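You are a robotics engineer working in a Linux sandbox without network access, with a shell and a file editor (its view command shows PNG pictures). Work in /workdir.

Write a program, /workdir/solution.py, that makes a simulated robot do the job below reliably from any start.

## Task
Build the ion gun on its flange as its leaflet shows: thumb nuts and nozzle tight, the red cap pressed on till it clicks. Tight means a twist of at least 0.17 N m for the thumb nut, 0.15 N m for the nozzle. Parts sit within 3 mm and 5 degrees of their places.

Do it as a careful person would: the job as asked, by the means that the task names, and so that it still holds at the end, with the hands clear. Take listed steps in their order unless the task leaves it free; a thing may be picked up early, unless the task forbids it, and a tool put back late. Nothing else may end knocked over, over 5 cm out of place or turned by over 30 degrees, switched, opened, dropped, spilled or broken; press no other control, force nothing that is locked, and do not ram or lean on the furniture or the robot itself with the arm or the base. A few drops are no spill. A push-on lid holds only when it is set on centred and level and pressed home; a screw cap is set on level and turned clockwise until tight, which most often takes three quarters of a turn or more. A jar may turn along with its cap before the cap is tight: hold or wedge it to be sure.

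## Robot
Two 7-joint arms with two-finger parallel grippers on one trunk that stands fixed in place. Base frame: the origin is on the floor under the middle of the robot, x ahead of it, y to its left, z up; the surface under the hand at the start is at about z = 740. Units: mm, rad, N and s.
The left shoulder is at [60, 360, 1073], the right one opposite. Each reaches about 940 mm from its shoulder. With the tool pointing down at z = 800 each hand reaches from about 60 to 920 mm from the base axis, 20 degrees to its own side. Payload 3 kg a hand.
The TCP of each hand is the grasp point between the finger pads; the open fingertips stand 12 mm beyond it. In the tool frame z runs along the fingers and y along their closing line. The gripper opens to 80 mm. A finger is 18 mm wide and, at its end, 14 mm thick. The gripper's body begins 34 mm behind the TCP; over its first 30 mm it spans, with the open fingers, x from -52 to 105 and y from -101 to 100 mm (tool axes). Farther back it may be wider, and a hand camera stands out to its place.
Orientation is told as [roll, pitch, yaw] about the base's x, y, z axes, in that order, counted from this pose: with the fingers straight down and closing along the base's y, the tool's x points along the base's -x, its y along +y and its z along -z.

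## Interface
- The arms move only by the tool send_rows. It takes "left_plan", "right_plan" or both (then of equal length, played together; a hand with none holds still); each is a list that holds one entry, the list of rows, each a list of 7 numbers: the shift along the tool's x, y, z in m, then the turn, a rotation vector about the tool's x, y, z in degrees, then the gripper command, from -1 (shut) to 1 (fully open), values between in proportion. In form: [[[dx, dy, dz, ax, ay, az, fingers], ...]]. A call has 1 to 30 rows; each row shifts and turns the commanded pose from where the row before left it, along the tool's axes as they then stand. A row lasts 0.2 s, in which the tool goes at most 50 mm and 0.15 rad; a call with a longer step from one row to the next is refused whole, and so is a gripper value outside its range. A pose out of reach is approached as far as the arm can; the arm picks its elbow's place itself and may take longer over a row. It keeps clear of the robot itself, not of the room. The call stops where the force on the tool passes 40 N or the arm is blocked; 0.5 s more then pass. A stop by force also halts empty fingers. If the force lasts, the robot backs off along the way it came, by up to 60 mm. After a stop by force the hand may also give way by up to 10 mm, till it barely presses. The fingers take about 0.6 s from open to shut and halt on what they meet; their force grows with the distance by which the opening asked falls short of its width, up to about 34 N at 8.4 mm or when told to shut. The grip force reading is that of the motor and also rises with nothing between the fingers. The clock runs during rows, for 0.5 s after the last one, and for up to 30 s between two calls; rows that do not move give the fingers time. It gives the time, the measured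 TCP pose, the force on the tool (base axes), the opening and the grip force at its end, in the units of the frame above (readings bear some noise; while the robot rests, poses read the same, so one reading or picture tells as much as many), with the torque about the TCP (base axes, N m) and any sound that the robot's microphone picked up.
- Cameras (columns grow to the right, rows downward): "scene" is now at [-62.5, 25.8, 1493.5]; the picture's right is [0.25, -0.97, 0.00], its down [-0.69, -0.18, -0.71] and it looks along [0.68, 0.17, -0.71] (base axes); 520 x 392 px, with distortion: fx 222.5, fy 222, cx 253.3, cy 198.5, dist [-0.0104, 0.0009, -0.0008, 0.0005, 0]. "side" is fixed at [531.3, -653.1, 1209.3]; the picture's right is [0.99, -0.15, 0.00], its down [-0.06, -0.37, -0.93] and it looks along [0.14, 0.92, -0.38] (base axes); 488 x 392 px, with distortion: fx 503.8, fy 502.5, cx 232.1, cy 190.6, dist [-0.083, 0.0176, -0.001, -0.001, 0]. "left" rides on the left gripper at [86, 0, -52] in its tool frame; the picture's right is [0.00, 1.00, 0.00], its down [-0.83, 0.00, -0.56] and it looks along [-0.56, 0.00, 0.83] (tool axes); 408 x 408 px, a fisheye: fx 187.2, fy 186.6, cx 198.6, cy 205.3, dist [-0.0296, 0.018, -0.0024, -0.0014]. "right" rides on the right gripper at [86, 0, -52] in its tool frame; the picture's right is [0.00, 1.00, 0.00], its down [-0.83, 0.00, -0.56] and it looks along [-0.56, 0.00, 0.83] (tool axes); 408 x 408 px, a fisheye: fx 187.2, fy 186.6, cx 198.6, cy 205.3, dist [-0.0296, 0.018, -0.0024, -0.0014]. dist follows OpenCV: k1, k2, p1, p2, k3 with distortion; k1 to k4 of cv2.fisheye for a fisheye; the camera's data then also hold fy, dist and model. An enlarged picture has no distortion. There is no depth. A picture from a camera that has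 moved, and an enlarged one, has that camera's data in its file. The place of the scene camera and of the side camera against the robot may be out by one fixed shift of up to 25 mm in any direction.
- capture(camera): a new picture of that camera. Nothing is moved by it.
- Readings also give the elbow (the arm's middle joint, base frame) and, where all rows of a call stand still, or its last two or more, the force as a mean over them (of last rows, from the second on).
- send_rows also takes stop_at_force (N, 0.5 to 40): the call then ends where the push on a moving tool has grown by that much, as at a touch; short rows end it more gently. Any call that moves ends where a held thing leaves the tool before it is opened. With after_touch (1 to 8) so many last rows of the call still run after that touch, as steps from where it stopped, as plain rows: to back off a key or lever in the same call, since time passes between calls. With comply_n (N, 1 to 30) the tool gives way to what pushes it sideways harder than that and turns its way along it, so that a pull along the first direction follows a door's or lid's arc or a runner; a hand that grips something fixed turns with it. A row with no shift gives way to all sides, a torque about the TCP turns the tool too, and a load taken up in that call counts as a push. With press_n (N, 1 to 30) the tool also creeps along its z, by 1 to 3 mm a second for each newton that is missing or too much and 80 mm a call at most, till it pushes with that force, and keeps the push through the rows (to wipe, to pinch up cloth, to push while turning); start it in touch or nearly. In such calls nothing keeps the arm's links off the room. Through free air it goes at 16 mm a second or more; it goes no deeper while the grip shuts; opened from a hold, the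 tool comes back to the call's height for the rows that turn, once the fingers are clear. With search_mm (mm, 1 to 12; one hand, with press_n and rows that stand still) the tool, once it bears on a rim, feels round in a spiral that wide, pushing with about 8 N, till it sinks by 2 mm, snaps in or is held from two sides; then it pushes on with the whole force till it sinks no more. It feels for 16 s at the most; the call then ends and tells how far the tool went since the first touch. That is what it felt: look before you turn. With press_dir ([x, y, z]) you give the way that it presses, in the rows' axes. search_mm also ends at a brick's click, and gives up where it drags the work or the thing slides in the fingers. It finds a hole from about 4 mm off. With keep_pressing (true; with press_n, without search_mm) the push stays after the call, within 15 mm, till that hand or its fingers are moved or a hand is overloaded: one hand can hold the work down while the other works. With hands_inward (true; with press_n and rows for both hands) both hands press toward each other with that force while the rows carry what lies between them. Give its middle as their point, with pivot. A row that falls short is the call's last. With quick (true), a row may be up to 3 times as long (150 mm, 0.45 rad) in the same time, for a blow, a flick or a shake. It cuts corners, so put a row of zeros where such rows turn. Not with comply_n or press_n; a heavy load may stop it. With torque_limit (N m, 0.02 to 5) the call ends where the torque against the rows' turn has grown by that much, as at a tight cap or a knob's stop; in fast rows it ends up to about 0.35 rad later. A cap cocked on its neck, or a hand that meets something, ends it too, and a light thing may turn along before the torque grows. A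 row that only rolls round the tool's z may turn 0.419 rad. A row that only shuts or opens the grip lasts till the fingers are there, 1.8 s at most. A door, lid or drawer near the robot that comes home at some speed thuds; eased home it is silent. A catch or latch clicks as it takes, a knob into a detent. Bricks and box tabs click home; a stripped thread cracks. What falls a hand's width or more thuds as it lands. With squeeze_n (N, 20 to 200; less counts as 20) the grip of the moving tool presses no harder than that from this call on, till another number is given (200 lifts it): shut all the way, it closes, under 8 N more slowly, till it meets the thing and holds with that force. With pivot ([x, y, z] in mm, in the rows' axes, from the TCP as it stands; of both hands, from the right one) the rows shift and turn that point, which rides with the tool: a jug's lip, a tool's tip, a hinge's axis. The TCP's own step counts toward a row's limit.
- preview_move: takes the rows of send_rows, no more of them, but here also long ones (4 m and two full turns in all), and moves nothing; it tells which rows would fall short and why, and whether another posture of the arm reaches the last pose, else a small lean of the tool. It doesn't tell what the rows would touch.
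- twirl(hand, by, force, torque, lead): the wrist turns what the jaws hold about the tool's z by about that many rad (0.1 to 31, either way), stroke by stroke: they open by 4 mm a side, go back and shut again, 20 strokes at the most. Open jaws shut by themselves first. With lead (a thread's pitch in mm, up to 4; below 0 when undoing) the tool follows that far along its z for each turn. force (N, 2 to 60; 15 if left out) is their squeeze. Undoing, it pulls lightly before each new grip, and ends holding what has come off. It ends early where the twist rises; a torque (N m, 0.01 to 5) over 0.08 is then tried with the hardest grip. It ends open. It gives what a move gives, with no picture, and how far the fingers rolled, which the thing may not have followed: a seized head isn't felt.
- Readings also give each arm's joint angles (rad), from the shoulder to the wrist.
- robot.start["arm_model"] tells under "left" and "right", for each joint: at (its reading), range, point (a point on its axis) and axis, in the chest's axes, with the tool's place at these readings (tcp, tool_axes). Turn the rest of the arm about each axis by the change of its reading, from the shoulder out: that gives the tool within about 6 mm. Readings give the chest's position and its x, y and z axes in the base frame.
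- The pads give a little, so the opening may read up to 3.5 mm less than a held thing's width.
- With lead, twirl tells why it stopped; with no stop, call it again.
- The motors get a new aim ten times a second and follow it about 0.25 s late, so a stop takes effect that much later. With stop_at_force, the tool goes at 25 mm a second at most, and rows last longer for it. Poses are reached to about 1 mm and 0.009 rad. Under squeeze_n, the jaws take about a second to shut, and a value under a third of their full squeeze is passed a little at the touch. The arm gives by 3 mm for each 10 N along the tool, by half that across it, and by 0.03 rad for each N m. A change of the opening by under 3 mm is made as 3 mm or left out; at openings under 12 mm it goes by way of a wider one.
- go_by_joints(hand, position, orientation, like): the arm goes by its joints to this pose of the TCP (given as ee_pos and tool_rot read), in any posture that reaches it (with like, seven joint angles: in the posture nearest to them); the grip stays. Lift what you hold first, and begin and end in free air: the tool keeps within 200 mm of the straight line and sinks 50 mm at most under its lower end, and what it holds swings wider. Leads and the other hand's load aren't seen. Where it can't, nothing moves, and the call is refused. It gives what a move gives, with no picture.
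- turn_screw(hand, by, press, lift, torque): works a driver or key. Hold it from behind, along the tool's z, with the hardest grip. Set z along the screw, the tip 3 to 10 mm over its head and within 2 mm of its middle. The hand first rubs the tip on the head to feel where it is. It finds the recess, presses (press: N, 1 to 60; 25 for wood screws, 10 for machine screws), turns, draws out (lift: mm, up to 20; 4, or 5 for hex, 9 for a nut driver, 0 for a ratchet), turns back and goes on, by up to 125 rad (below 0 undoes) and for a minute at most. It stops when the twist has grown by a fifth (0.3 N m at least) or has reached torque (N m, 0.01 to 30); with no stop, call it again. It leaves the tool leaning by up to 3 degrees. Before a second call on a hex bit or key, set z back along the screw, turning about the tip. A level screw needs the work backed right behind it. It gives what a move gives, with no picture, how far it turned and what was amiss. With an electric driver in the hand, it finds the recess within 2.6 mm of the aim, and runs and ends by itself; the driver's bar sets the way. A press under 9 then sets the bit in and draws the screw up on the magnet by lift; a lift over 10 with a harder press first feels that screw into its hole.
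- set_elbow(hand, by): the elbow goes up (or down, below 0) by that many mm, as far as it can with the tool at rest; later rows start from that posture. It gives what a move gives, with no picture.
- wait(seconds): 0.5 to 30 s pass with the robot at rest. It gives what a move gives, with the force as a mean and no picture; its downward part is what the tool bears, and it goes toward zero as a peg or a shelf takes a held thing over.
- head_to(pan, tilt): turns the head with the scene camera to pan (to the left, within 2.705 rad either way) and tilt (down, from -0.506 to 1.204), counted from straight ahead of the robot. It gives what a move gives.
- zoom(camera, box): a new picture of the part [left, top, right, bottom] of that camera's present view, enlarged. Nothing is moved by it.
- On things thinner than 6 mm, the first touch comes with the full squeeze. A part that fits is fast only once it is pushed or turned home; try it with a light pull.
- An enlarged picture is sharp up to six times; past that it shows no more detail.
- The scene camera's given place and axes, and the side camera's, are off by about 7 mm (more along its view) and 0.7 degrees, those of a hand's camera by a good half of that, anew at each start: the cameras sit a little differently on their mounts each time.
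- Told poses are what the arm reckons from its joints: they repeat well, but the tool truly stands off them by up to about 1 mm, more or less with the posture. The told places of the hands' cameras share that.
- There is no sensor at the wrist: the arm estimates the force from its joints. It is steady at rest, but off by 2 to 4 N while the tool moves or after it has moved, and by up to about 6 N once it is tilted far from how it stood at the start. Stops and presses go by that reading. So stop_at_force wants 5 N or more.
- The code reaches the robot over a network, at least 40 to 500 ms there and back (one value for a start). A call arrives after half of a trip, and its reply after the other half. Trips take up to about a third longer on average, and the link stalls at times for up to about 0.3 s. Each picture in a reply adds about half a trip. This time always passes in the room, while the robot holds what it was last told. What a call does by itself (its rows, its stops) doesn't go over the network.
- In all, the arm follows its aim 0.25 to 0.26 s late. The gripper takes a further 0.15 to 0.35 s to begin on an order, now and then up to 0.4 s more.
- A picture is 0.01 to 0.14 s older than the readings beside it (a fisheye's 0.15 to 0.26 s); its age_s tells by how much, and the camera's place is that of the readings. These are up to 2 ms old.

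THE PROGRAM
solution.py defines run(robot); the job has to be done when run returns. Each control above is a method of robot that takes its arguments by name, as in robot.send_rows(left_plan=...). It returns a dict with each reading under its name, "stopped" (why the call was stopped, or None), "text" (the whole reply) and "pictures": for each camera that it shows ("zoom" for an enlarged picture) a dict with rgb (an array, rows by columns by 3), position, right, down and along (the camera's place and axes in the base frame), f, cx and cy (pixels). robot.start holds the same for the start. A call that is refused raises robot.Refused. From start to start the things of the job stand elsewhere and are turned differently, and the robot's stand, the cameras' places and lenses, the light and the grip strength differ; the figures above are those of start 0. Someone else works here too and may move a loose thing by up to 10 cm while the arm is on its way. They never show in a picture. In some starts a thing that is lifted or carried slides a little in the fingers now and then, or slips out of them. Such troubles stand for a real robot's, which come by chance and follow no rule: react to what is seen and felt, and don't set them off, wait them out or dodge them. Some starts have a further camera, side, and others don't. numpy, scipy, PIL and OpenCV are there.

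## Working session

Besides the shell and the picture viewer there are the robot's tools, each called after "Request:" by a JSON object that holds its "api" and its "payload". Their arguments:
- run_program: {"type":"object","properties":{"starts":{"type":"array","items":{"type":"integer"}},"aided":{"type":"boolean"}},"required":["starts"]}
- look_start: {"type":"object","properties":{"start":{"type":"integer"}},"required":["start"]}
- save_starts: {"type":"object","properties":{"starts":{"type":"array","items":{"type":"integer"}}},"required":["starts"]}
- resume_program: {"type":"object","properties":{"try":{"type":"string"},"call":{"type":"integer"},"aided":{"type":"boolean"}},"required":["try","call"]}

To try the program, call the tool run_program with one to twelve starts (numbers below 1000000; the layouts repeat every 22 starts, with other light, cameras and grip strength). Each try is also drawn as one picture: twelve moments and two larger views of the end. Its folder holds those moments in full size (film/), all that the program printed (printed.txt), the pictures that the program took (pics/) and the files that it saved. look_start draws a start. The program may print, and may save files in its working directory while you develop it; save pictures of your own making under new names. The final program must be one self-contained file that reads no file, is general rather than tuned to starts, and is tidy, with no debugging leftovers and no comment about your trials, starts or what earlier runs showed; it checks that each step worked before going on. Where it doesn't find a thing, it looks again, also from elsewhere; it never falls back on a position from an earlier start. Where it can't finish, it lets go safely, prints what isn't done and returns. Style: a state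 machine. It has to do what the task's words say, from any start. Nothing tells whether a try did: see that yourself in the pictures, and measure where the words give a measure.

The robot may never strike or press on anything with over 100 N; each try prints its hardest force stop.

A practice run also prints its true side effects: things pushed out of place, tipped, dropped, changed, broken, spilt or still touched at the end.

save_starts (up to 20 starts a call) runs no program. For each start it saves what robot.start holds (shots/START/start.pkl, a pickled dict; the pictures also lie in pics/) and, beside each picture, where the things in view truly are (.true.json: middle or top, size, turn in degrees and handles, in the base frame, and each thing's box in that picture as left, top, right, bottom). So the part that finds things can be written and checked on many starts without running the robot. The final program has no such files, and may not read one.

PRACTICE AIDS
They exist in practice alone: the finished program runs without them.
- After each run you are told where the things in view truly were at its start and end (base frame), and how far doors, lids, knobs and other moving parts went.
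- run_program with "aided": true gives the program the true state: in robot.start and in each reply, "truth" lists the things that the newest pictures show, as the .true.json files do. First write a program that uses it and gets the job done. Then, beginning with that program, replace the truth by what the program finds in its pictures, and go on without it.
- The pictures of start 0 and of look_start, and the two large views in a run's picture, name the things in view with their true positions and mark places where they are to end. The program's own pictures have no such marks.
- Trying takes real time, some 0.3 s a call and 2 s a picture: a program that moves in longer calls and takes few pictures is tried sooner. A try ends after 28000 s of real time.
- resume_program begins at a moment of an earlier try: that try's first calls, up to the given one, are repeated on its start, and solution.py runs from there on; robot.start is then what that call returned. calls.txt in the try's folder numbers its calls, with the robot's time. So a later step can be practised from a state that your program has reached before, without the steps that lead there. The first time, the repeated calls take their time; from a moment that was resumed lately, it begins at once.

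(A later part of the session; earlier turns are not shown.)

```bash
cd /workdir && ls -la src dev && wc -l src/*.py && cat dev/build.sh
```

```text
dev:
total 148
drwxr-xr-x 2 agent agent  4096 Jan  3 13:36 .
drwxr-xr-x 9 agent agent  4096 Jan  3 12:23 ..
-rw-r--r-- 1 agent agent  3187 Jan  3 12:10 ba0.py
-rw-r--r-- 1 agent agent  1032 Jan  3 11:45 base.py
-rw-r--r-- 1 agent agent  1011 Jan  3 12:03 base2.py
-rwxr-xr-x 1 agent agent   203 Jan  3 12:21 build.sh
-rw-r--r-- 1 agent agent   558 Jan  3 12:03 cam.py
-rw-r--r-- 1 agent agent 62969 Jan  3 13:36 core.py
-rw-r--r-- 1 agent agent  1445 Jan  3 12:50 hk_dev.py
-rw-r--r-- 1 agent agent  5624 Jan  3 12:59 hk_exp.py
-rw-r--r-- 1 agent agent  1571 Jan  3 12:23 hk_survey.py
-rw-r--r-- 1 agent agent  2386 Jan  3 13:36 lib.py
-rw-r--r-- 1 agent agent   669 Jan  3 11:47 mont.py
-rw-r--r-- 1 agent agent   996 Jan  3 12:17 survey0.py
-rw-r--r-- 1 agent agent   459 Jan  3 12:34 t_clear.py
-rw-r--r-- 1 agent agent  1367 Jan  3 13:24 t_close.py
-rw-r--r-- 1 agent agent  1190 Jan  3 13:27 t_det.py
-rw-r--r-- 1 agent agent  2514 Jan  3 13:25 t_fix.py
-rw-r--r-- 1 agent agent   611 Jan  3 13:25 t_lab.py
-rw-r--r-- 1 agent agent   926 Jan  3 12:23 t_map.py
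-rw-r--r-- 1 agent agent  1800 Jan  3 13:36 t_plan.py

src:
total 80
drwxr-xr-x 2 agent agent  4096 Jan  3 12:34 .
drwxr-xr-x 9 agent agent  4096 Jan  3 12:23 ..
-rw-r--r-- 1 agent agent  2406 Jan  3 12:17 a_head.py
-rw-r--r-- 1 agent agent 10446 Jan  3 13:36 b_shapes.py
-rw-r--r-- 1 agent agent 12147 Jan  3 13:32 c_vision.py
-rw-r--r-- 1 agent agent 10053 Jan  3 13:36 d_hand.py
-rw-r--r-- 1 agent agent 13692 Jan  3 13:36 e_bench.py
-rw-r--r-- 1 agent agent 14225 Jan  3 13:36 f_plan.py
   93 src/a_head.py
  205 src/b_shapes.py
  230 src/c_vision.py
  213 src/d_hand.py
  261 src/e_bench.py
  279 src/f_plan.py
 1281 total
#!/bin/bash
# build.sh [extra files]: core into dev/core.py, core + extras into solution.py
cd /workdir; cat src/*.py > dev/core.py; cat dev/core.py "$@" > solution.py; python3 -m py_compile solution.py
```

```bash
cd /workdir && cat src/a_head.py src/b_shapes.py
```

```text
"""Builds the ion gun on its flange, in the order of its leaflet.

Parts are found by matching their outlines in the hand cameras' pictures. Each
one is picked up, stood upright on a free spot if need be, measured in the
fingers, fitted and checked. Units are mm, rad and N.
"""
from dataclasses import dataclass, field
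from itertools import product

import cv2
import numpy as np
from scipy.optimize import least_squares
from scipy.spatial import cKDTree
from scipy.spatial.transform import Rotation

DEG = np.pi / 180
UP = np.array([0.0, 0.0, 1.0])


# --------------------------------------------------------------------------- geometry

def turn(vector):
    return Rotation.from_rotvec(vector).as_matrix()


def turn_y(angle):
    c, s = np.cos(angle), np.sin(angle)
    return np.array([[c, 0, s], [0, 1, 0], [-s, 0, c]])


def turn_z(angle):
    c, s = np.cos(angle), np.sin(angle)
    return np.array([[c, -s, 0], [s, c, 0], [0, 0, 1]])


def polar(radius, angle, z=0.0):
    return np.array([radius * np.cos(angle), radius * np.sin(angle), z])


def unit(v):
    return v / np.maximum(np.linalg.norm(v, axis=-1, keepdims=True), 1e-9)


def wrap(angle, period=2 * np.pi):
    return (angle + period / 2) % period - period / 2


def grid(*axes):
    return np.stack(np.meshgrid(*axes, indexing="ij"), -1)


@dataclass
class Frame:
    """A place and an orientation; maps its own coordinates to those outside."""
    pos: np.ndarray
    rot: np.ndarray = field(default_factory=lambda: np.eye(3))

    def __call__(self, points):
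        return np.asarray(points) @ self.rot.T + self.pos

    def __matmul__(self, other):
        return Frame(self(other.pos), self.rot @ other.rot)

    def local(self, points):
        return (np.asarray(points) - self.pos) @ self.rot

    def inverse(self):
        return Frame(-self.pos @ self.rot, self.rot.T)

    def shifted(self, by):
        return Frame(self.pos + by, self.rot)

    @property
    def axis(self):
        return self.rot[:, 2]

    @property
    def tilt(self):
        return float(np.arccos(np.clip(self.rot[2, 2], -1, 1)))

    @property
    def heading(self):
        return float(np.arctan2(self.rot[1, 0], self.rot[0, 0]))


TOOL_DOWN = np.diag([-1.0, 1.0, -1.0])


def tool_rot(yaw, pitch):
    """Tool axes with a level closing line. A positive pitch lifts the camera's side."""
    return turn_z(yaw) @ turn_y(pitch) @ TOOL_DOWN


# --------------------------------------------------------------------------- the parts

def tube(radius, z0, z1, at=(0.0, 0.0), top=None):
    """A cylinder, or a cone if `top` gives another radius at z1."""
    return radius, radius if top is None else top, z0, z1, at[0], at[1]


def circle(radius, z, at=(0.0, 0.0)):
    return radius, z, at[0], at[1]


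def rectangle(x0, x1, y0, y1, z):
    return np.array([[x0, y0, z], [x1, y0, z], [x1, y1, z], [x0, y1, z]], float)


class Shape:
    """A union of upright tubes with circles marked on it; z runs up the finished gun."""

    def __init__(self, tubes, marks=(), spacing=0.8, shown=True, fillets=()):
        self.tubes = np.array(tubes, float)
        self.spacing, self.shown = spacing, shown
        self.height = self.tubes[:, 3].max()
        self.middle = np.array([0, 0, self.height / 2])
        rims = sorted({(r, z, x, y) for r0, r1, z0, z1, x, y in tubes for r, z in ((r0, z0), (r1, z1))})
        self.hulls = [np.vstack([self._ring(r0, z0, x, y, 2.0)[0], self._ring(r1, z1, x, y, 2.0)[0]])
                      for r0, r1, z0, z1, x, y in tubes]
        self.corners = np.vstack(self.hulls)
        self.size = np.linalg.norm(self.corners - self.middle, axis=1).max()
        self.radius = np.hypot(*self.corners[:, :2].T).max()
        rings = [self._ring(*rim, spacing) for rim in rims] if shown else []
        rings = [(p[open_], t[open_]) for p, t in rings for open_ in [~self._buried(p, fillets)]]
        rings += [self._ring(*mark, spacing) for mark in marks]
        self.points = np.vstack([p for p, _ in rings])
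        self.tangents = np.vstack([t for _, t in rings])
        self.skin = self._skin()

    @staticmethod
    def _ring(radius, z, x, y, spacing):
        count = max(12, round(2 * np.pi * radius / spacing))
        angle = 2 * np.pi * np.arange(count) / count
        c, s, zero = np.cos(angle), np.sin(angle), np.zeros(count)
        return (np.stack([x + radius * c, y + radius * s, zero + z], 1),
                np.stack([-s, c, zero], 1) * 2 * np.pi * radius / count)

    def _buried(self, points, fillets):
        r0, r1, z0, z1, x, y = np.vstack([self.tubes, *fillets]).T[..., None]
        inside = np.hypot(points[:, 0] - x, points[:, 1] - y) < np.minimum(r0, r1) - 0.2
        return (inside & (points[:, 2] > z0 - 0.01) & (points[:, 2] < z1 + 0.01)).any(0)

    def _skin(self):
        """Points all over the surface, for clearance checks."""
        rings = []
        for r0, r1, z0, z1, x, y in self.tubes:
            for u in np.linspace(0, 1, int((z1 - z0) / 4) + 2):
                rings.append(self._ring(r0 + u * (r1 - r0), z0 + u * (z1 - z0), x, y, 2.5)[0])
            for r, z in ((r0, z0), (r1, z1)):
                rings += [self._ring(inner, z, x, y, 6.0)[0] for inner in np.arange(r - 6, 1, -6)]
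        return np.vstack(rings)

    def hides(self, points, eye, grow=-0.15):
        """Which of the points the shape covers for the eye (all in its own frame)."""
        r0, r1, z0, z1, x, y = self.tubes.T[..., None]
        ray = eye - points
        dz = np.where(np.abs(ray[:, 2]) < 1e-6, 1e-6, ray[:, 2])
        ends = (z0 - grow - points[:, 2]) / dz, (z1 + grow - points[:, 2]) / dz
        near, far = np.maximum(np.minimum(*ends), 0), np.minimum(np.maximum(*ends), 1)
        slope = (r1 - r0) / (z1 - z0)
        px, py, r, dr = points[:, 0] - x, points[:, 1] - y, r0 + grow + slope * (points[:, 2] - z0), slope * dz
        a = ray[:, 0] ** 2 + ray[:, 1] ** 2 - dr ** 2
        b = px * ray[:, 0] + py * ray[:, 1] - r * dr
        c = px ** 2 + py ** 2 - r ** 2
        closest = np.clip(-b / np.maximum(a, 1e-9), near, far)
        depth = np.minimum.reduce([(a * s + 2 * b) * s + c for s in (near, far, closest)])
        return ((near < far) & (depth < 0)).any(0)

    def outline(self, eye):
        """The edges seen from the eye: points, and tangents as long as each one's share."""
        points, tangents = [self.points], [self.tangents]
        for r0, r1, z0, z1, x, y in self.tubes if self.shown else ():
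            away = np.hypot(eye[0] - x, eye[1] - y)
            radius_at_eye = r0 + (r1 - r0) * (eye[2] - z0) / (z1 - z0)
            if abs(radius_at_eye) < away:
                count = max(1, round((z1 - z0) / self.spacing))
                for side in (-1, 1):
                    angle = np.arctan2(eye[1] - y, eye[0] - x) + side * np.arccos(radius_at_eye / away)
                    foot, top = polar(r0, angle, z0) + (x, y, 0), polar(r1, angle, z1) + (x, y, 0)
                    points.append(foot + (np.arange(count)[:, None] + 0.5) / count * (top - foot))
                    tangents.append(np.tile((top - foot) / count, (count, 1)))
        points, tangents = np.vstack(points), np.vstack(tangents)
        seen = ~self.hides(points, eye)
        return points[seen], tangents[seen]


@dataclass(eq=False)
class Kind:
    name: str
    colour: str
    shape: Shape
    grip: tuple                 # radius, bottom and top of the band that the fingers take
    either_way: bool = False    # may go in upside down
    plate: bool = False


ROD_CIRCLE, ROD_RADIUS, ROD_TOP = 37.3, 2.85, 70.0
ROD_ANGLES = (0.0, 120 * DEG, -120 * DEG)
RODS = [polar(ROD_CIRCLE, angle)[:2] for angle in ROD_ANGLES]
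PIN_TOP, POST, POST_TOP = 16.2, (-42.2, 0.0), 12.4
FLANGE_HEIGHT, MAT_HEIGHT = 18.0, 12.0


def spacer(name, colour, height):
    shape = Shape([tube(6.65, 0, height)], [circle(3.3, 0), circle(3.3, height)])
    return Kind(name, colour, shape, (6.65, 0, height), either_way=True)


def plate(name, colour, thickness, boss, bore, height):
    tubes = [tube(28, 0, thickness), tube(boss, thickness, height)] + [tube(9.5, 0, thickness, at) for at in RODS]
    marks = [circle(bore, height)] + [circle(3.3, thickness, at) for at in RODS]
    necks = [tube(11, 0, thickness, at * 28 / ROD_CIRCLE) for at in RODS]
    return Kind(name, colour, Shape(tubes, marks, 1.2, fillets=necks), (boss, thickness, height), plate=True)


MAGNET = Kind("ring magnet", "black", Shape([tube(14.5, 0, 10)], [circle(3.6, 0), circle(3.6, 10)]),
              (14.5, 0, 10), either_way=True)
CATHODE = Kind("cathode", "grey", Shape([tube(8.75, 0, 10)], [circle(3.6, 0), circle(8.75, 7.3)]), (8.75, 0, 10))
LONG = spacer("long spacer", "grey", 24)
MEDIUM = spacer("medium spacer", "pink", 16)
SHORT = spacer("short spacer", "brown", 13)
ANODE = plate("anode plate", "copper", 3, 16.5, 10.8, 14)
EXTRACTOR = plate("extractor plate", "black", 3, 13, 6.2, 12)
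FRONT = plate("front plate", "grey", 2, 9.8, 6.8, 12)
NUT = Kind("thumb nut", "brass", Shape([tube(6.65, 0, 10), tube(12.25, 10, 20)], [circle(3.2, 0), circle(3.2, 20)]),
           (12.25, 10, 20))
INSERT = Kind("aperture insert", "brass", Shape([tube(6.0, 0, 5), tube(8.2, 5, 15)], [circle(1.2, 0), circle(1.2, 15)]),
              (8.2, 5, 15))
NOZZLE = Kind("nozzle", "grey", Shape([tube(13, 0, 30), tube(13, 30, 35, top=5.5)],
                                      [circle(10.3, 0), circle(13, 17.5), circle(3.8, 35)],
                                      fillets=[tube(6, 34, 35)]), (13, 0, 30))
CAP = Kind("red cap", "red", Shape([tube(6.65, 0, 14.5)], [circle(3.3, 0), circle(6.65, 9.5)]), (6.65, 0, 14.5))

FLANGE = Shape([tube(56, -FLANGE_HEIGHT, 0), tube(ROD_RADIUS, 0, PIN_TOP), tube(6.4, 0, 5, POST),
                tube(ROD_RADIUS, 5, POST_TOP, POST)] + [tube(ROD_RADIUS, 0, ROD_TOP, at) for at in RODS],
               [circle(4, 0, polar(45.8, a * DEG)) for a in (30, -30, 60, -60, 150, -150)], shown=False)

GUN = Shape([tube(58, -FLANGE_HEIGHT, 85)])      # the room that the finished gun takes up

# The kit's mat in the flange's frame: its outline, its label, and the blocks, ring and pegs that stand on it.
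MAT = rectangle(-134.5, 134.5, -310, 310, -FLANGE_HEIGHT)
LABEL = rectangle(-130, -117, 180, 289.5, -FLANGE_HEIGHT)
FITTINGS = Shape([tube(64, -FLANGE_HEIGHT, -4), tube(10.7, -FLANGE_HEIGHT, -11.5, (-94.5, 154.7))]
                 + [tube(2.7, -FLANGE_HEIGHT, -13, at) for at in product((-84.2, 1.2, 86.3), (-105, -153, -201))])


@dataclass(eq=False)
class Seat:
    """A part's place in the gun, and how it may be held on the way in. Heights are over the flange."""
    kind: Kind
    at: np.ndarray
    home: float                 # of the part's foot, when it is fitted
    entry: float                # of its foot, where it first meets its mate
    tips: tuple                 # heights of the fingertips over its foot
    lowest: float = 0.0         # how low the fingertips can go before the hand meets the rods
    pitches: tuple = (0.0,)     # of the tool, in degrees
    offsets: tuple = (0.0, 2.5, -2.5)   # of the pads from the part's axis
    twist: float = 0.0          # the least torque, if it is screwed on
    clicks: bool = False


CENTRE = np.zeros(2)
BETWEEN_RODS = dict(tips=(3.0, 4.5), lowest=11.0, pitches=(-8, -10, -6), offsets=(0.0, 1.5, -1.5))
LEAFLET = (
    [Seat(MAGNET, CENTRE, 0, PIN_TOP, **BETWEEN_RODS), Seat(CATHODE, CENTRE, 10, PIN_TOP, **BETWEEN_RODS)]
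    + [Seat(LONG, at, 0, ROD_TOP, (14, 17), lowest=27) for at in RODS] + [Seat(ANODE, CENTRE, 24, ROD_TOP, (5,))]
    + [Seat(MEDIUM, at, 27, ROD_TOP, (5, 8)) for at in RODS] + [Seat(EXTRACTOR, CENTRE, 43, ROD_TOP, (4.7,))]
    + [Seat(SHORT, at, 46, ROD_TOP, (4, 6.5)) for at in RODS] + [Seat(FRONT, CENTRE, 59, ROD_TOP, (4,))]
    + [Seat(NUT, at, 61, ROD_TOP, (12.5, 14), offsets=(0,), twist=0.17) for at in RODS]
    + [Seat(INSERT, CENTRE, 66, 71, (7, 9), offsets=(0, 4, -4)),
       Seat(NOZZLE, CENTRE, 61, 71, (22.5,), offsets=(0,), twist=0.15),
       Seat(CAP, np.array(POST), 5, POST_TOP, (2.5, 4.5), pitches=(-30, -33, 45, 48), clicks=True)])


@dataclass(eq=False)
class Thing:
    kind: Kind
    frame: Frame
    score: float = 0.0      # how much of the pictures it explains
    match: float = 0.0      # the share of its edges that the pictures show
    inspected: bool = False

    @property
    def middle(self):
        return self.frame(self.kind.shape.middle)

    @property
    def skin(self):
        return self.frame(self.kind.shape.skin)

    def contains(self, points):
        """Whether any of the points lies inside it."""
        local = self.frame.local(points)
        r0, r1, z0, z1, x, y = self.kind.shape.tubes.T[..., None]
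        inside = np.hypot(local[:, 0] - x, local[:, 1] - y) < np.maximum(r0, r1)
        return bool((inside & (local[:, 2] > z0 - 1) & (local[:, 2] < z1 + 1)).any())
```

```bash
cd /workdir && cat src/c_vision.py src/d_hand.py
```

```text
# --------------------------------------------------------------------------- pictures

CAMERA = Frame(np.array([86.0, 0, -52]), np.array([[0, -0.827, -0.562], [1, 0, 0], [0, -0.562, 0.827]]))

# Colours as (log red/green, log blue/green), after a white balance on the green table.
TABLE_TINT, MAT_TINT = np.array([-0.165, -0.21]), np.array([-0.30, 0.32])
TINTS = {
    "grey": [(0.03, -0.09), (0.0, -0.02), (0.05, -0.16)],
    "black": [(0.02, -0.05)],
    "pink": [(0.33, 0.0), (0.32, 0.14), (0.55, 0.03)],
    "brown": [(0.3, -0.35), (0.26, -0.18), (0.14, -0.33), (0.42, -0.62)],
    "copper": [(0.58, -0.65), (0.5, -0.45), (0.8, -0.95)],
    "brass": [(0.24, -0.95), (0.19, -0.7), (0.28, -1.25), (0.3, -1.6)],
    "red": [(1.3, -0.15), (1.05, 0.0), (1.6, -0.1)],
}


def sample(image, uv):
    uv = np.asarray(uv, np.float32)
    flat = uv.reshape(-1, 2)
    padded = np.zeros((-(-len(flat) // 1024) * 1024, 2), np.float32)
    padded[:len(flat)] = flat
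    values = cv2.remap(image, padded.reshape(-1, 1024, 2), None, cv2.INTER_LINEAR)
    return values.reshape(len(padded), -1)[:len(flat)].reshape(uv.shape[:-1] + image.shape[2:])


def tint_of(rgb):
    logs = np.log(np.maximum(rgb, 0) + 4)
    return logs[..., ::2] - logs[..., 1:2]


class View:
    """A picture without distortion, with its camera."""

    def __init__(self, rgb, frame, f, centre, known=None):
        self.rgb, self.frame, self.f, self.centre = rgb, frame, f, np.asarray(centre, float)
        self.known = np.ones(rgb.shape[:2], np.float32) if known is None else known
        self._worked_out = {}

    def without(self, mask):
        """The same view, with the masked pixels counted as unknown."""
        view = View(self.rgb, self.frame, self.f, self.centre, (self.known * (1 - mask)).astype(np.float32))
        view._worked_out = self._worked_out
        return view

    def project(self, points):
        local = self.frame.local(points)
        return self.centre + self.f * local[..., :2] / np.maximum(local[..., 2:], 1e-3)

    def scale(self, point):
        return self.f / self.frame.local(point)[2]

    def floor_points(self, z):
        """Where each pixel's ray comes down to this height."""
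        pixels = grid(np.arange(self.known.shape[0]), np.arange(self.known.shape[1]))[..., ::-1]
        rays = np.dstack([(pixels - self.centre) / self.f, np.ones(self.known.shape)]) @ self.frame.rot.T
        return self.frame.pos + rays * (self.frame.pos[2] - z) / np.maximum(-rays[..., 2:], 1e-3)

    def frames(self, point):
        uv = self.project(point)
        return (uv > 0).all() and (uv < self.known.shape[::-1]).all()

    def shows(self, points):
        return sample(self.known, self.project(points)) > 0.2

    def silhouette(self, hulls, offset=(0, 0), size=None):
        mask = np.zeros(self.rgb.shape[:2] if size is None else (size, size), np.float32)
        for hull in hulls:
            if self.frame.local(hull)[:, 2].min() > 1:
                corners = np.clip((self.project(hull) - offset) * 8, -2e5, 2e5).astype(np.int32)
                cv2.fillConvexPoly(mask, cv2.convexHull(corners), 1.0, shift=3)
        return mask

    def patch(self, point, radius, scale):
        """The part round a point, as a camera aimed at it would see it with `scale` pixels a mm."""
        along = unit(point - self.frame.pos)
        down = unit(np.cross(along, self.frame.rot[:, 0]))
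        frame = Frame(self.frame.pos, np.stack([np.cross(down, along), down, along], 1))
        half, f = int(np.ceil(radius * scale)), scale * np.linalg.norm(point - self.frame.pos)
        source = np.array([[self.f, 0, self.centre[0]], [0, self.f, self.centre[1]], [0, 0, 1]])
        warp = source @ self.frame.rot.T @ frame.rot @ np.linalg.inv([[f, 0, half], [0, f, half], [0, 0, 1]])
        shrink = self.scale(point) / scale
        rgb = cv2.GaussianBlur(self.rgb, (0, 0), 0.4 * shrink) if shrink > 1.3 else self.rgb
        size = (2 * half + 1,) * 2
        rgb = cv2.warpPerspective(rgb, warp, size, flags=cv2.INTER_CUBIC | cv2.WARP_INVERSE_MAP,
                                  borderMode=cv2.BORDER_REPLICATE)
        known = cv2.warpPerspective(self.known, warp, size, flags=cv2.INTER_LINEAR | cv2.WARP_INVERSE_MAP)
        return View(rgb, frame, f, (half, half), known)

    def edges(self):
        """Per pixel: (cos, sin) of twice the edge's direction, each up to 1, and the edge's squared contrast."""
        if "edges" not in self._worked_out:
            image = cv2.GaussianBlur(np.sqrt(np.maximum(self.rgb, 0) + 8), (0, 0), 1.0)
            image = 2 * image - image.mean(2, keepdims=True)
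            gx, gy = (cv2.Sobel(image, cv2.CV_32F, *d, scale=1 / 8) for d in ((1, 0), (0, 1)))
            xx, xy, yy = (gx * gx).sum(2), (gx * gy).sum(2), (gy * gy).sum(2)
            power = xx + yy
            floor = max(0.03, 6 * np.median(power))
            self._worked_out["edges"] = np.dstack([(xx - yy) / (power + floor), 2 * xy / (power + floor), power])
        return self._worked_out["edges"]

    def ground(self):
        """How far each pixel's tint is from the table's and from the mat's."""
        tint = tint_of(cv2.GaussianBlur(self.rgb, (0, 0), 0.7))
        return np.linalg.norm(tint - TABLE_TINT, axis=2), np.linalg.norm(tint - MAT_TINT, axis=2)

    def evidence(self, colour):
        """1 where a pixel has a part's colour, -1 where it is table or mat, in between for other things."""
        if colour not in self._worked_out:
            rgb = cv2.GaussianBlur(self.rgb, (0, 0), 0.7)
            tint = tint_of(rgb)
            span = MAT_TINT - TABLE_TINT
            share = np.clip((tint - TABLE_TINT) @ span / (span @ span), 0, 1)
            off_ground = np.linalg.norm(tint - TABLE_TINT - share[..., None] * span, axis=2) / (1 + 0.7 * share)
            solid = np.clip((off_ground - 0.06) / 0.07, 0, 1)
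            off = np.min([np.linalg.norm(tint - t, axis=2) / (0.11 + 0.12 * np.hypot(*t)) for t in TINTS[colour]], 0)
            own = np.clip(1.8 - off, 0, 1)
            if colour in ("grey", "black"):
                dark = np.clip((85 - rgb.mean(2)) / 20, 0, 1)
                own *= dark if colour == "black" else 1 - 0.7 * dark
            self._worked_out[colour] = (solid * (0.6 + 1.4 * own) - 1).astype(np.float32)
        return self._worked_out[colour] * self.known


def strokes(shape, frame, view, covers=()):
    """The shape's edges in a view: own points, pixels, unit normals and lengths in pixels."""
    points, tangents = shape.outline(frame.local(view.frame.pos))
    for cover, where in covers:
        seen = ~cover.hides(where.local(frame(points)), where.local(view.frame.pos))
        points, tangents = points[seen], tangents[seen]
    uv = view.project(frame(points))
    along = view.project(frame(points + tangents)) - uv
    return points, uv, unit(along[:, ::-1] * (1, -1)), np.linalg.norm(along, axis=1)


def doubled(normals):
    return np.stack([normals[:, 0] ** 2 - normals[:, 1] ** 2, 2 * normals[:, 0] * normals[:, 1]], 1)


EDGE_PRICE, AREA_WORTH = 0.3, 0.15


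def search(shape, colour, views, frames, shifts, scale, covers=()):
    """Tries each frame at each of its shifts. Returns (score, frame) for each one's best shift, best first."""
    centre = np.mean([frame(shape.middle) for frame in frames], 0)
    half = int(np.ceil(1.15 * shape.size * scale)) + 2
    spread = max(np.linalg.norm(frame(shape.middle) - centre) for frame in frames)
    spread += np.linalg.norm(shifts, axis=1).max() + 2
    totals = np.zeros((len(frames), len(shifts)))
    for view in views:
        patch = view.patch(centre, half / scale + spread, scale)
        area = patch.evidence(colour) * AREA_WORTH / scale ** 2 if colour else np.zeros_like(patch.known)
        known = cv2.GaussianBlur(patch.known, (0, 0), 1.0)
        image = np.dstack([patch.edges()[..., :2] * known[..., None], known, area]).astype(np.float32)
        for total, frame in zip(totals, frames):
            middle = frame(shape.middle)
            corner = patch.project(middle) - half
            _, uv, normals, lengths = strokes(shape, frame, patch, covers)
            template = np.zeros((2 * half + 1, 2 * half + 1, 4), np.float32)
            u, v = np.clip(np.round(uv - corner).astype(int), 0, 2 * half).T
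            worth = np.column_stack([doubled(normals), np.full(len(uv), -EDGE_PRICE), np.zeros(len(uv))])
            np.add.at(template, (v, u), worth * lengths[:, None] / scale)
            if colour:
                template[..., 3] = patch.silhouette([frame(h) for h in shape.hulls], corner, 2 * half + 1)
            total += sample(cv2.matchTemplate(image, template, cv2.TM_CCORR), patch.project(middle + shifts) - half)
    found = [(total.max() / len(views), frame.shifted(shifts[total.argmax()])) for total, frame in zip(totals, frames)]
    return sorted(found, key=lambda item: -item[0])


def refine(shape, views, place, leeway, reaches, covers=()):
    """Pulls the shape's edges onto those of the pictures.

    place(values, view) gives the shape's frame; each value is expected within its `leeway`
    of zero. Each round looks for edges as many mm away as its entry in `reaches` says.
    """
    leeway = np.asarray(leeway, float)
    values = np.zeros(len(leeway))
    for reach in reaches:
        normal_matrix, pull = np.diag(leeway ** -2), -values * leeway ** -2
        for view in views:
            frame = place(values, view)
            points, uv, normals, lengths = strokes(shape, frame, view, covers)
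            if not len(points):
                continue
            scale = view.scale(frame(shape.middle))
            span = max(reach * scale, 1.5)
            steps = np.arange(-np.ceil(2 * span) - 1, np.ceil(2 * span) + 2) / 2
            edges = sample(view.edges(), uv[:, None] + steps[:, None] * normals[:, None])
            facing = np.maximum((edges[..., :2] * doubled(normals)[:, None]).sum(2), 0)
            contrast = np.sqrt(edges[..., 2])
            peak = (contrast[:, 1:-1] >= contrast[:, :-2]) & (contrast[:, 1:-1] > contrast[:, 2:])
            merit = peak * (facing ** 2 * contrast ** 0.5 * np.exp(-(steps / span) ** 2))[:, 1:-1]
            row, best = np.arange(len(uv)), merit.argmax(1) + 1
            before, at, after = (contrast[row, best + k] for k in (-1, 0, 1))
            miss = (steps[best] + 0.25 * (after - before) / np.maximum(2 * at - before - after, 1e-6)) / scale
            weight = (merit.max(1) > 0) * facing[row, best] ** 2 * lengths / scale * sample(view.known, uv)
            weight /= (0.3 + 0.6 / scale) ** 2 * (1 + (miss / (0.5 * span / scale)) ** 2)
            slopes = np.stack([((view.project(place(values + 1e-3 * step, view)(points)) - uv) * normals).sum(1)
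                               for step in np.diag(leeway)], 1) / (1e-3 * leeway * scale)
            normal_matrix += slopes.T @ (slopes * weight[:, None])
            pull += slopes.T @ (weight * np.where(weight > 0, miss, 0))
        values = values + np.linalg.solve(normal_matrix, pull)
    return values


def judge(shape, colour, views, frame, covers=()):
    """How much of the pictures the shape explains there, and the share of its edges that they show."""
    score = shown = length = 0.0
    for view in views:
        _, uv, normals, lengths = strokes(shape, frame, view, covers)
        if not len(uv):
            continue
        scale = view.scale(frame(shape.middle))
        lengths = lengths / scale * sample(view.known, uv)
        edges = sample(view.edges(), uv)
        strength = (edges[:, :2] * doubled(normals)).sum(1)
        score += lengths @ (strength - EDGE_PRICE)
        shown, length = shown + lengths @ strength, length + lengths.sum()
        if colour:
            inside = view.silhouette([frame(hull) for hull in shape.hulls])
            score += AREA_WORTH * (inside * view.evidence(colour)).sum() / scale ** 2
    return score / len(views), shown / max(length, 1e-6)


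def nudged(frame, about, shift, spin):
    """The frame turned by `spin` about its own point `about`, then shifted."""
    rot = turn(spin) @ frame.rot
    return Frame(frame(about) + shift - rot @ about, rot)


# --------------------------------------------------------------------------- the hands

class Trouble(Exception):
    """A step did not work; the state machine decides what to do about it."""


@dataclass(frozen=True, eq=False)
class Pose:
    """A place for the TCP. The yaw is not wrapped, as it tells which way round the wrist gets there."""
    pos: np.ndarray
    yaw: float = 0.0
    pitch: float = 0.0

    @property
    def frame(self):
        return Frame(self.pos, tool_rot(self.yaw, self.pitch))

    def shifted(self, by):
        return Pose(self.pos + by, self.yaw, self.pitch)

    def at_height(self, z):
        return self.shifted((z - self.pos[2]) * UP)

    def apart(self, other):
        return np.linalg.norm(self.pos - other.pos) + 100 * np.hypot(self.yaw - other.yaw, self.pitch - other.pitch)

    def toward(self, other, share):
        return Pose(self.pos + share * (other.pos - self.pos), self.yaw + share * (other.yaw - self.yaw),
                    self.pitch + share * (other.pitch - self.pitch))


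def gripper_boxes(gap):
    """The gripper as boxes in the tool frame: rows of low and high corners. The first two are the fingertips."""
    h = gap / 2
    finger = [[-9, h, -6, 9, h + 14, 12], [-10, h, -14, 10, h + 20, -6], [-10.5, h, -34, 10.5, h + 26, -14]]
    boxes = [box for x0, y0, z0, x1, y1, z1 in finger for box in ([x0, y0, z0, x1, y1, z1], [x0, -y1, z0, x1, -y0, z1])]
    boxes += [[-19, -102, -48, 19, 102, -34], [-23, -104, -70, 23, 104, -48], [-32, -104, -105, 32, 104, -70],
              [-52, -16, -80, -29, 16, -43], [70, -15, -70, 92, 15, -38], [86, -15, -76, 105, 15, -48],
              [20, -7, -105, 75, 7, -62], [-48, -48, -250, 48, 48, -100], [-48, -100, -150, 48, 100, -105]]
    return np.array(boxes, float)


def box_corners(boxes):
    return np.stack([boxes[:, [3 * i, 1 + 3 * j, 2 + 3 * k]] for i, j, k in product((0, 1), repeat=3)], 1)


class Hand:
    STEP, TURN = 45.0, 0.14     # a row's greatest shift and turn
    REACH = 708.0               # from the shoulder to the wrist's middle
    WIDE = 80.0

    def __init__(self, robot, side):
        self.robot, self.side = robot, side
        self.outward = 1 if side == "left" else -1
        self.shoulder = np.array(robot.start["chest position"]) + (60, 360 * self.outward, 0)
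        self.rest = Pose(np.array([480.0, 480.0 * self.outward, 1050.0]))
        self.lens = robot.start["pictures"][side]
        self.mount, self.gains = Frame(np.zeros(3)), np.ones(3, np.float32)
        self.reading, self.pose, self.gap = robot.start, self.rest, self.WIDE
        self.resync()

    @property
    def frame(self):
        rot = Rotation.from_euler("xyz", self.reading[self.side + "_tool_rot"]).as_matrix() @ TOOL_DOWN
        return Frame(np.array(self.reading[self.side + "_ee_pos"], float), rot)

    @property
    def width(self):
        return self.reading[self.side + "_width"]

    @property
    def force(self):
        return np.array(self.reading[self.side + "_ft_force"], float)

    def strain(self, pose):
        """0 for a pose that the arm reaches with ease, 1 at the end of its reach or of the wrist's roll."""
        frame = pose.frame
        behind = frame.pos - 207 * frame.axis
        home = (self.shoulder - behind) @ frame.rot
        arm = behind + 88 * frame.rot[:, :2] @ unit(home[:2]) - self.shoulder
        twist = pose.yaw - np.arctan2(arm[1], arm[0])
        twist = (twist + wrap(np.arctan2(home[1], home[0]) - twist)) * self.outward
        stretch = np.linalg.norm(arm)
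        return max(0, 1 + (stretch - self.REACH) / 80, 1 + (300 - stretch) / 80, abs(twist + 0.8) - 1.55)

    def yaws(self, yaw):
        """The ways round to this yaw that are worth trying."""
        return [y for y in wrap(yaw) + 2 * np.pi * np.array([-1, 0, 1]) if -4.2 < y * self.outward < 2.6]

    def rows(self, poses, step, turn_step):
        rows, frame, start = [], self.aim, self.pose
        for end in poses:
            swing = np.hypot(end.yaw - start.yaw, end.pitch - start.pitch)
            count = int(max(np.linalg.norm(end.pos - start.pos) / step, swing / turn_step)) + 1
            for share in np.arange(1, count + 1) / count:
                goal = start.toward(end, share).frame
                change = frame.inverse() @ goal
                spin = Rotation.from_matrix(change.rot).as_rotvec(degrees=True)
                rows.append([*(change.pos / 1000).tolist(), *spin.tolist(), self.gap / 40 - 1])
                frame = goal
            start = end
        return rows

    def still(self, count):
        return [[0.0] * 6 + [self.gap / 40 - 1]] * count

    def send(self, rows, **options):
        self.reading = self.robot.send_rows(**{self.side + "_plan": [rows]}, **options)
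        return self.reading["stopped"]

    def resync(self):
        """Takes the measured pose for the commanded one, after the robot has moved the tool by itself."""
        self.aim = self.frame       # the commanded pose, which rows start from
        level = self.aim.rot @ TOOL_DOWN
        roll = self.reading[self.side + "_joint angles"][6] * self.outward
        arm = self.aim.pos - self.shoulder
        near = roll + np.arctan2(arm[1], arm[0])
        yaw = near + wrap(np.arctan2(-level[0, 1], level[1, 1]) - near)
        self.pose = Pose(self.aim.pos, yaw, np.arctan2(-level[2, 0], level[2, 2]))

    def feel(self, *poses, step=STEP, **options):
        """Goes through the poses. Returns why the robot stopped on the way, or None."""
        rows = self.rows(poses, step, self.TURN) + self.still(2)
        for first in range(0, len(rows), 30):
            stopped = self.send(rows[first:first + 30], **options)
            if stopped:
                self.resync()
                return stopped
        self.pose, goal = poses[-1], poses[-1].frame
        miss = self.frame.pos - goal.pos
        drift = Rotation.from_matrix(self.frame.rot @ goal.rot.T).as_rotvec()
        if np.linalg.norm(miss) > 8 or np.linalg.norm(drift) > 0.08:
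            self.resync()
            return "it fell short"
        self.aim = nudged(goal, np.zeros(3), 0.4 * miss, 0.3 * drift) if np.linalg.norm(miss) < 2 else goal
        return None

    def move(self, *poses, **options):
        stopped = self.feel(*poses, **options)
        if stopped:
            raise Trouble(f"the {self.side} hand was stopped: {stopped}")

    def can_move(self, *poses):
        rows = self.rows(poses, 400, 0.9)
        try:
            return "every row is in reach" in self.robot.preview_move(**{self.side + "_plan": [rows]})
        except self.robot.Refused:
            return False

    def route(self, goal, height, *onward):
        """Poses that lead to the goal at no less than this height, and let the hand go on from there; or None."""
        up, over = (pose.at_height(max(pose.pos[2], height)) for pose in (self.pose, goal))
        easy = Pose(np.array([600.0, 220.0 * self.outward, height + 30]), (self.pose.yaw + goal.yaw) / 2)
        for path in ([up, over, goal], [up, easy, over, goal]):
            path = [b for a, b in zip([self.pose] + path, path) if b.apart(a) > 0.01] or [goal]
            if self.can_move(*path, *onward):
                return path
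        return None

    def travel(self, goal, height):
        path = self.route(goal, height)
        if not path:
            raise Trouble(f"the {self.side} hand finds no way to its goal")
        self.move(*path)

    def park(self, height):
        if self.pose.apart(self.rest) < 1:
            return
        path = self.route(self.rest, height)
        if not path or self.feel(*path):
            self.feel(self.pose.at_height(max(self.pose.pos[2], height + 60)))
            self.reading = self.robot.go_by_joints(hand=self.side, position=self.rest.pos.tolist(),
                                                   orientation=[0, 0, 0], like=[0, -0.2, 0, 2.3, 0, 1.1, 0])
            self.resync()

    def set_gap(self, gap, **options):
        self.gap = float(np.clip(gap, 0, self.WIDE))
        self.send(self.still(1), **options)

    def shoot(self, point, radius):
        """An enlarged picture of what lies within the radius of the point."""
        x, y, z = (self.frame @ CAMERA).local(point)
        off, lens = np.hypot(x, y), self.lens
        centre = (lens["cx"], lens["cy"]) + lens["f"] * np.arctan2(off, z) * np.array([x, y]) / max(off, 1e-6)
        half = max(34, lens["f"] * np.arctan(radius / np.hypot(off, z)))
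        box = np.clip(np.r_[centre - half, centre + half], 0, np.tile(lens["rgb"].shape[1::-1], 2))
        reply = self.robot.zoom(camera=self.side, box=[int(round(edge)) for edge in box])
        return reply["pictures"]["zoom"], self.width

    def view(self, shot):
        """The shot with this camera's corrections, and with the gripper marked as unknown."""
        picture, gap = shot
        axes = Rotation.from_matrix(np.stack([picture[name] for name in ("right", "down", "along")], 1)).as_matrix()
        told = Frame(np.array(picture["position"], float), axes)
        view = View(picture["rgb"].astype(np.float32) * self.gains, told @ self.mount, picture["f"],
                    (picture["cx"], picture["cy"]))
        boxes = gripper_boxes(gap)[:6].tolist() + [[-19, -70, -60, 19, 70, -34]]
        view.known -= view.silhouette((told @ CAMERA.inverse())(box_corners(np.array(boxes))))
        view.known[[0, -1]] = view.known[:, [0, -1]] = 0
        return view

    def look(self, point, radius):
        return self.view(self.shoot(point, radius))

    def balance(self, shots):
        """Sets the white balance and brightness by the green table."""
        pixels = np.vstack([cv2.blur(picture["rgb"], (5, 5))[::4, ::4].reshape(-1, 3) for picture, _ in shots])
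        green = pixels[(np.linalg.norm(tint_of(pixels.astype(float)) - TABLE_TINT, axis=1) < 0.15) & (pixels[:, 1] > 70)]
        if len(green) > 500:
            wanted = 154 * np.exp([TABLE_TINT[0], 0, TABLE_TINT[1]]) - 4
            self.gains = (wanted / np.median(green, 0)).astype(np.float32)
```

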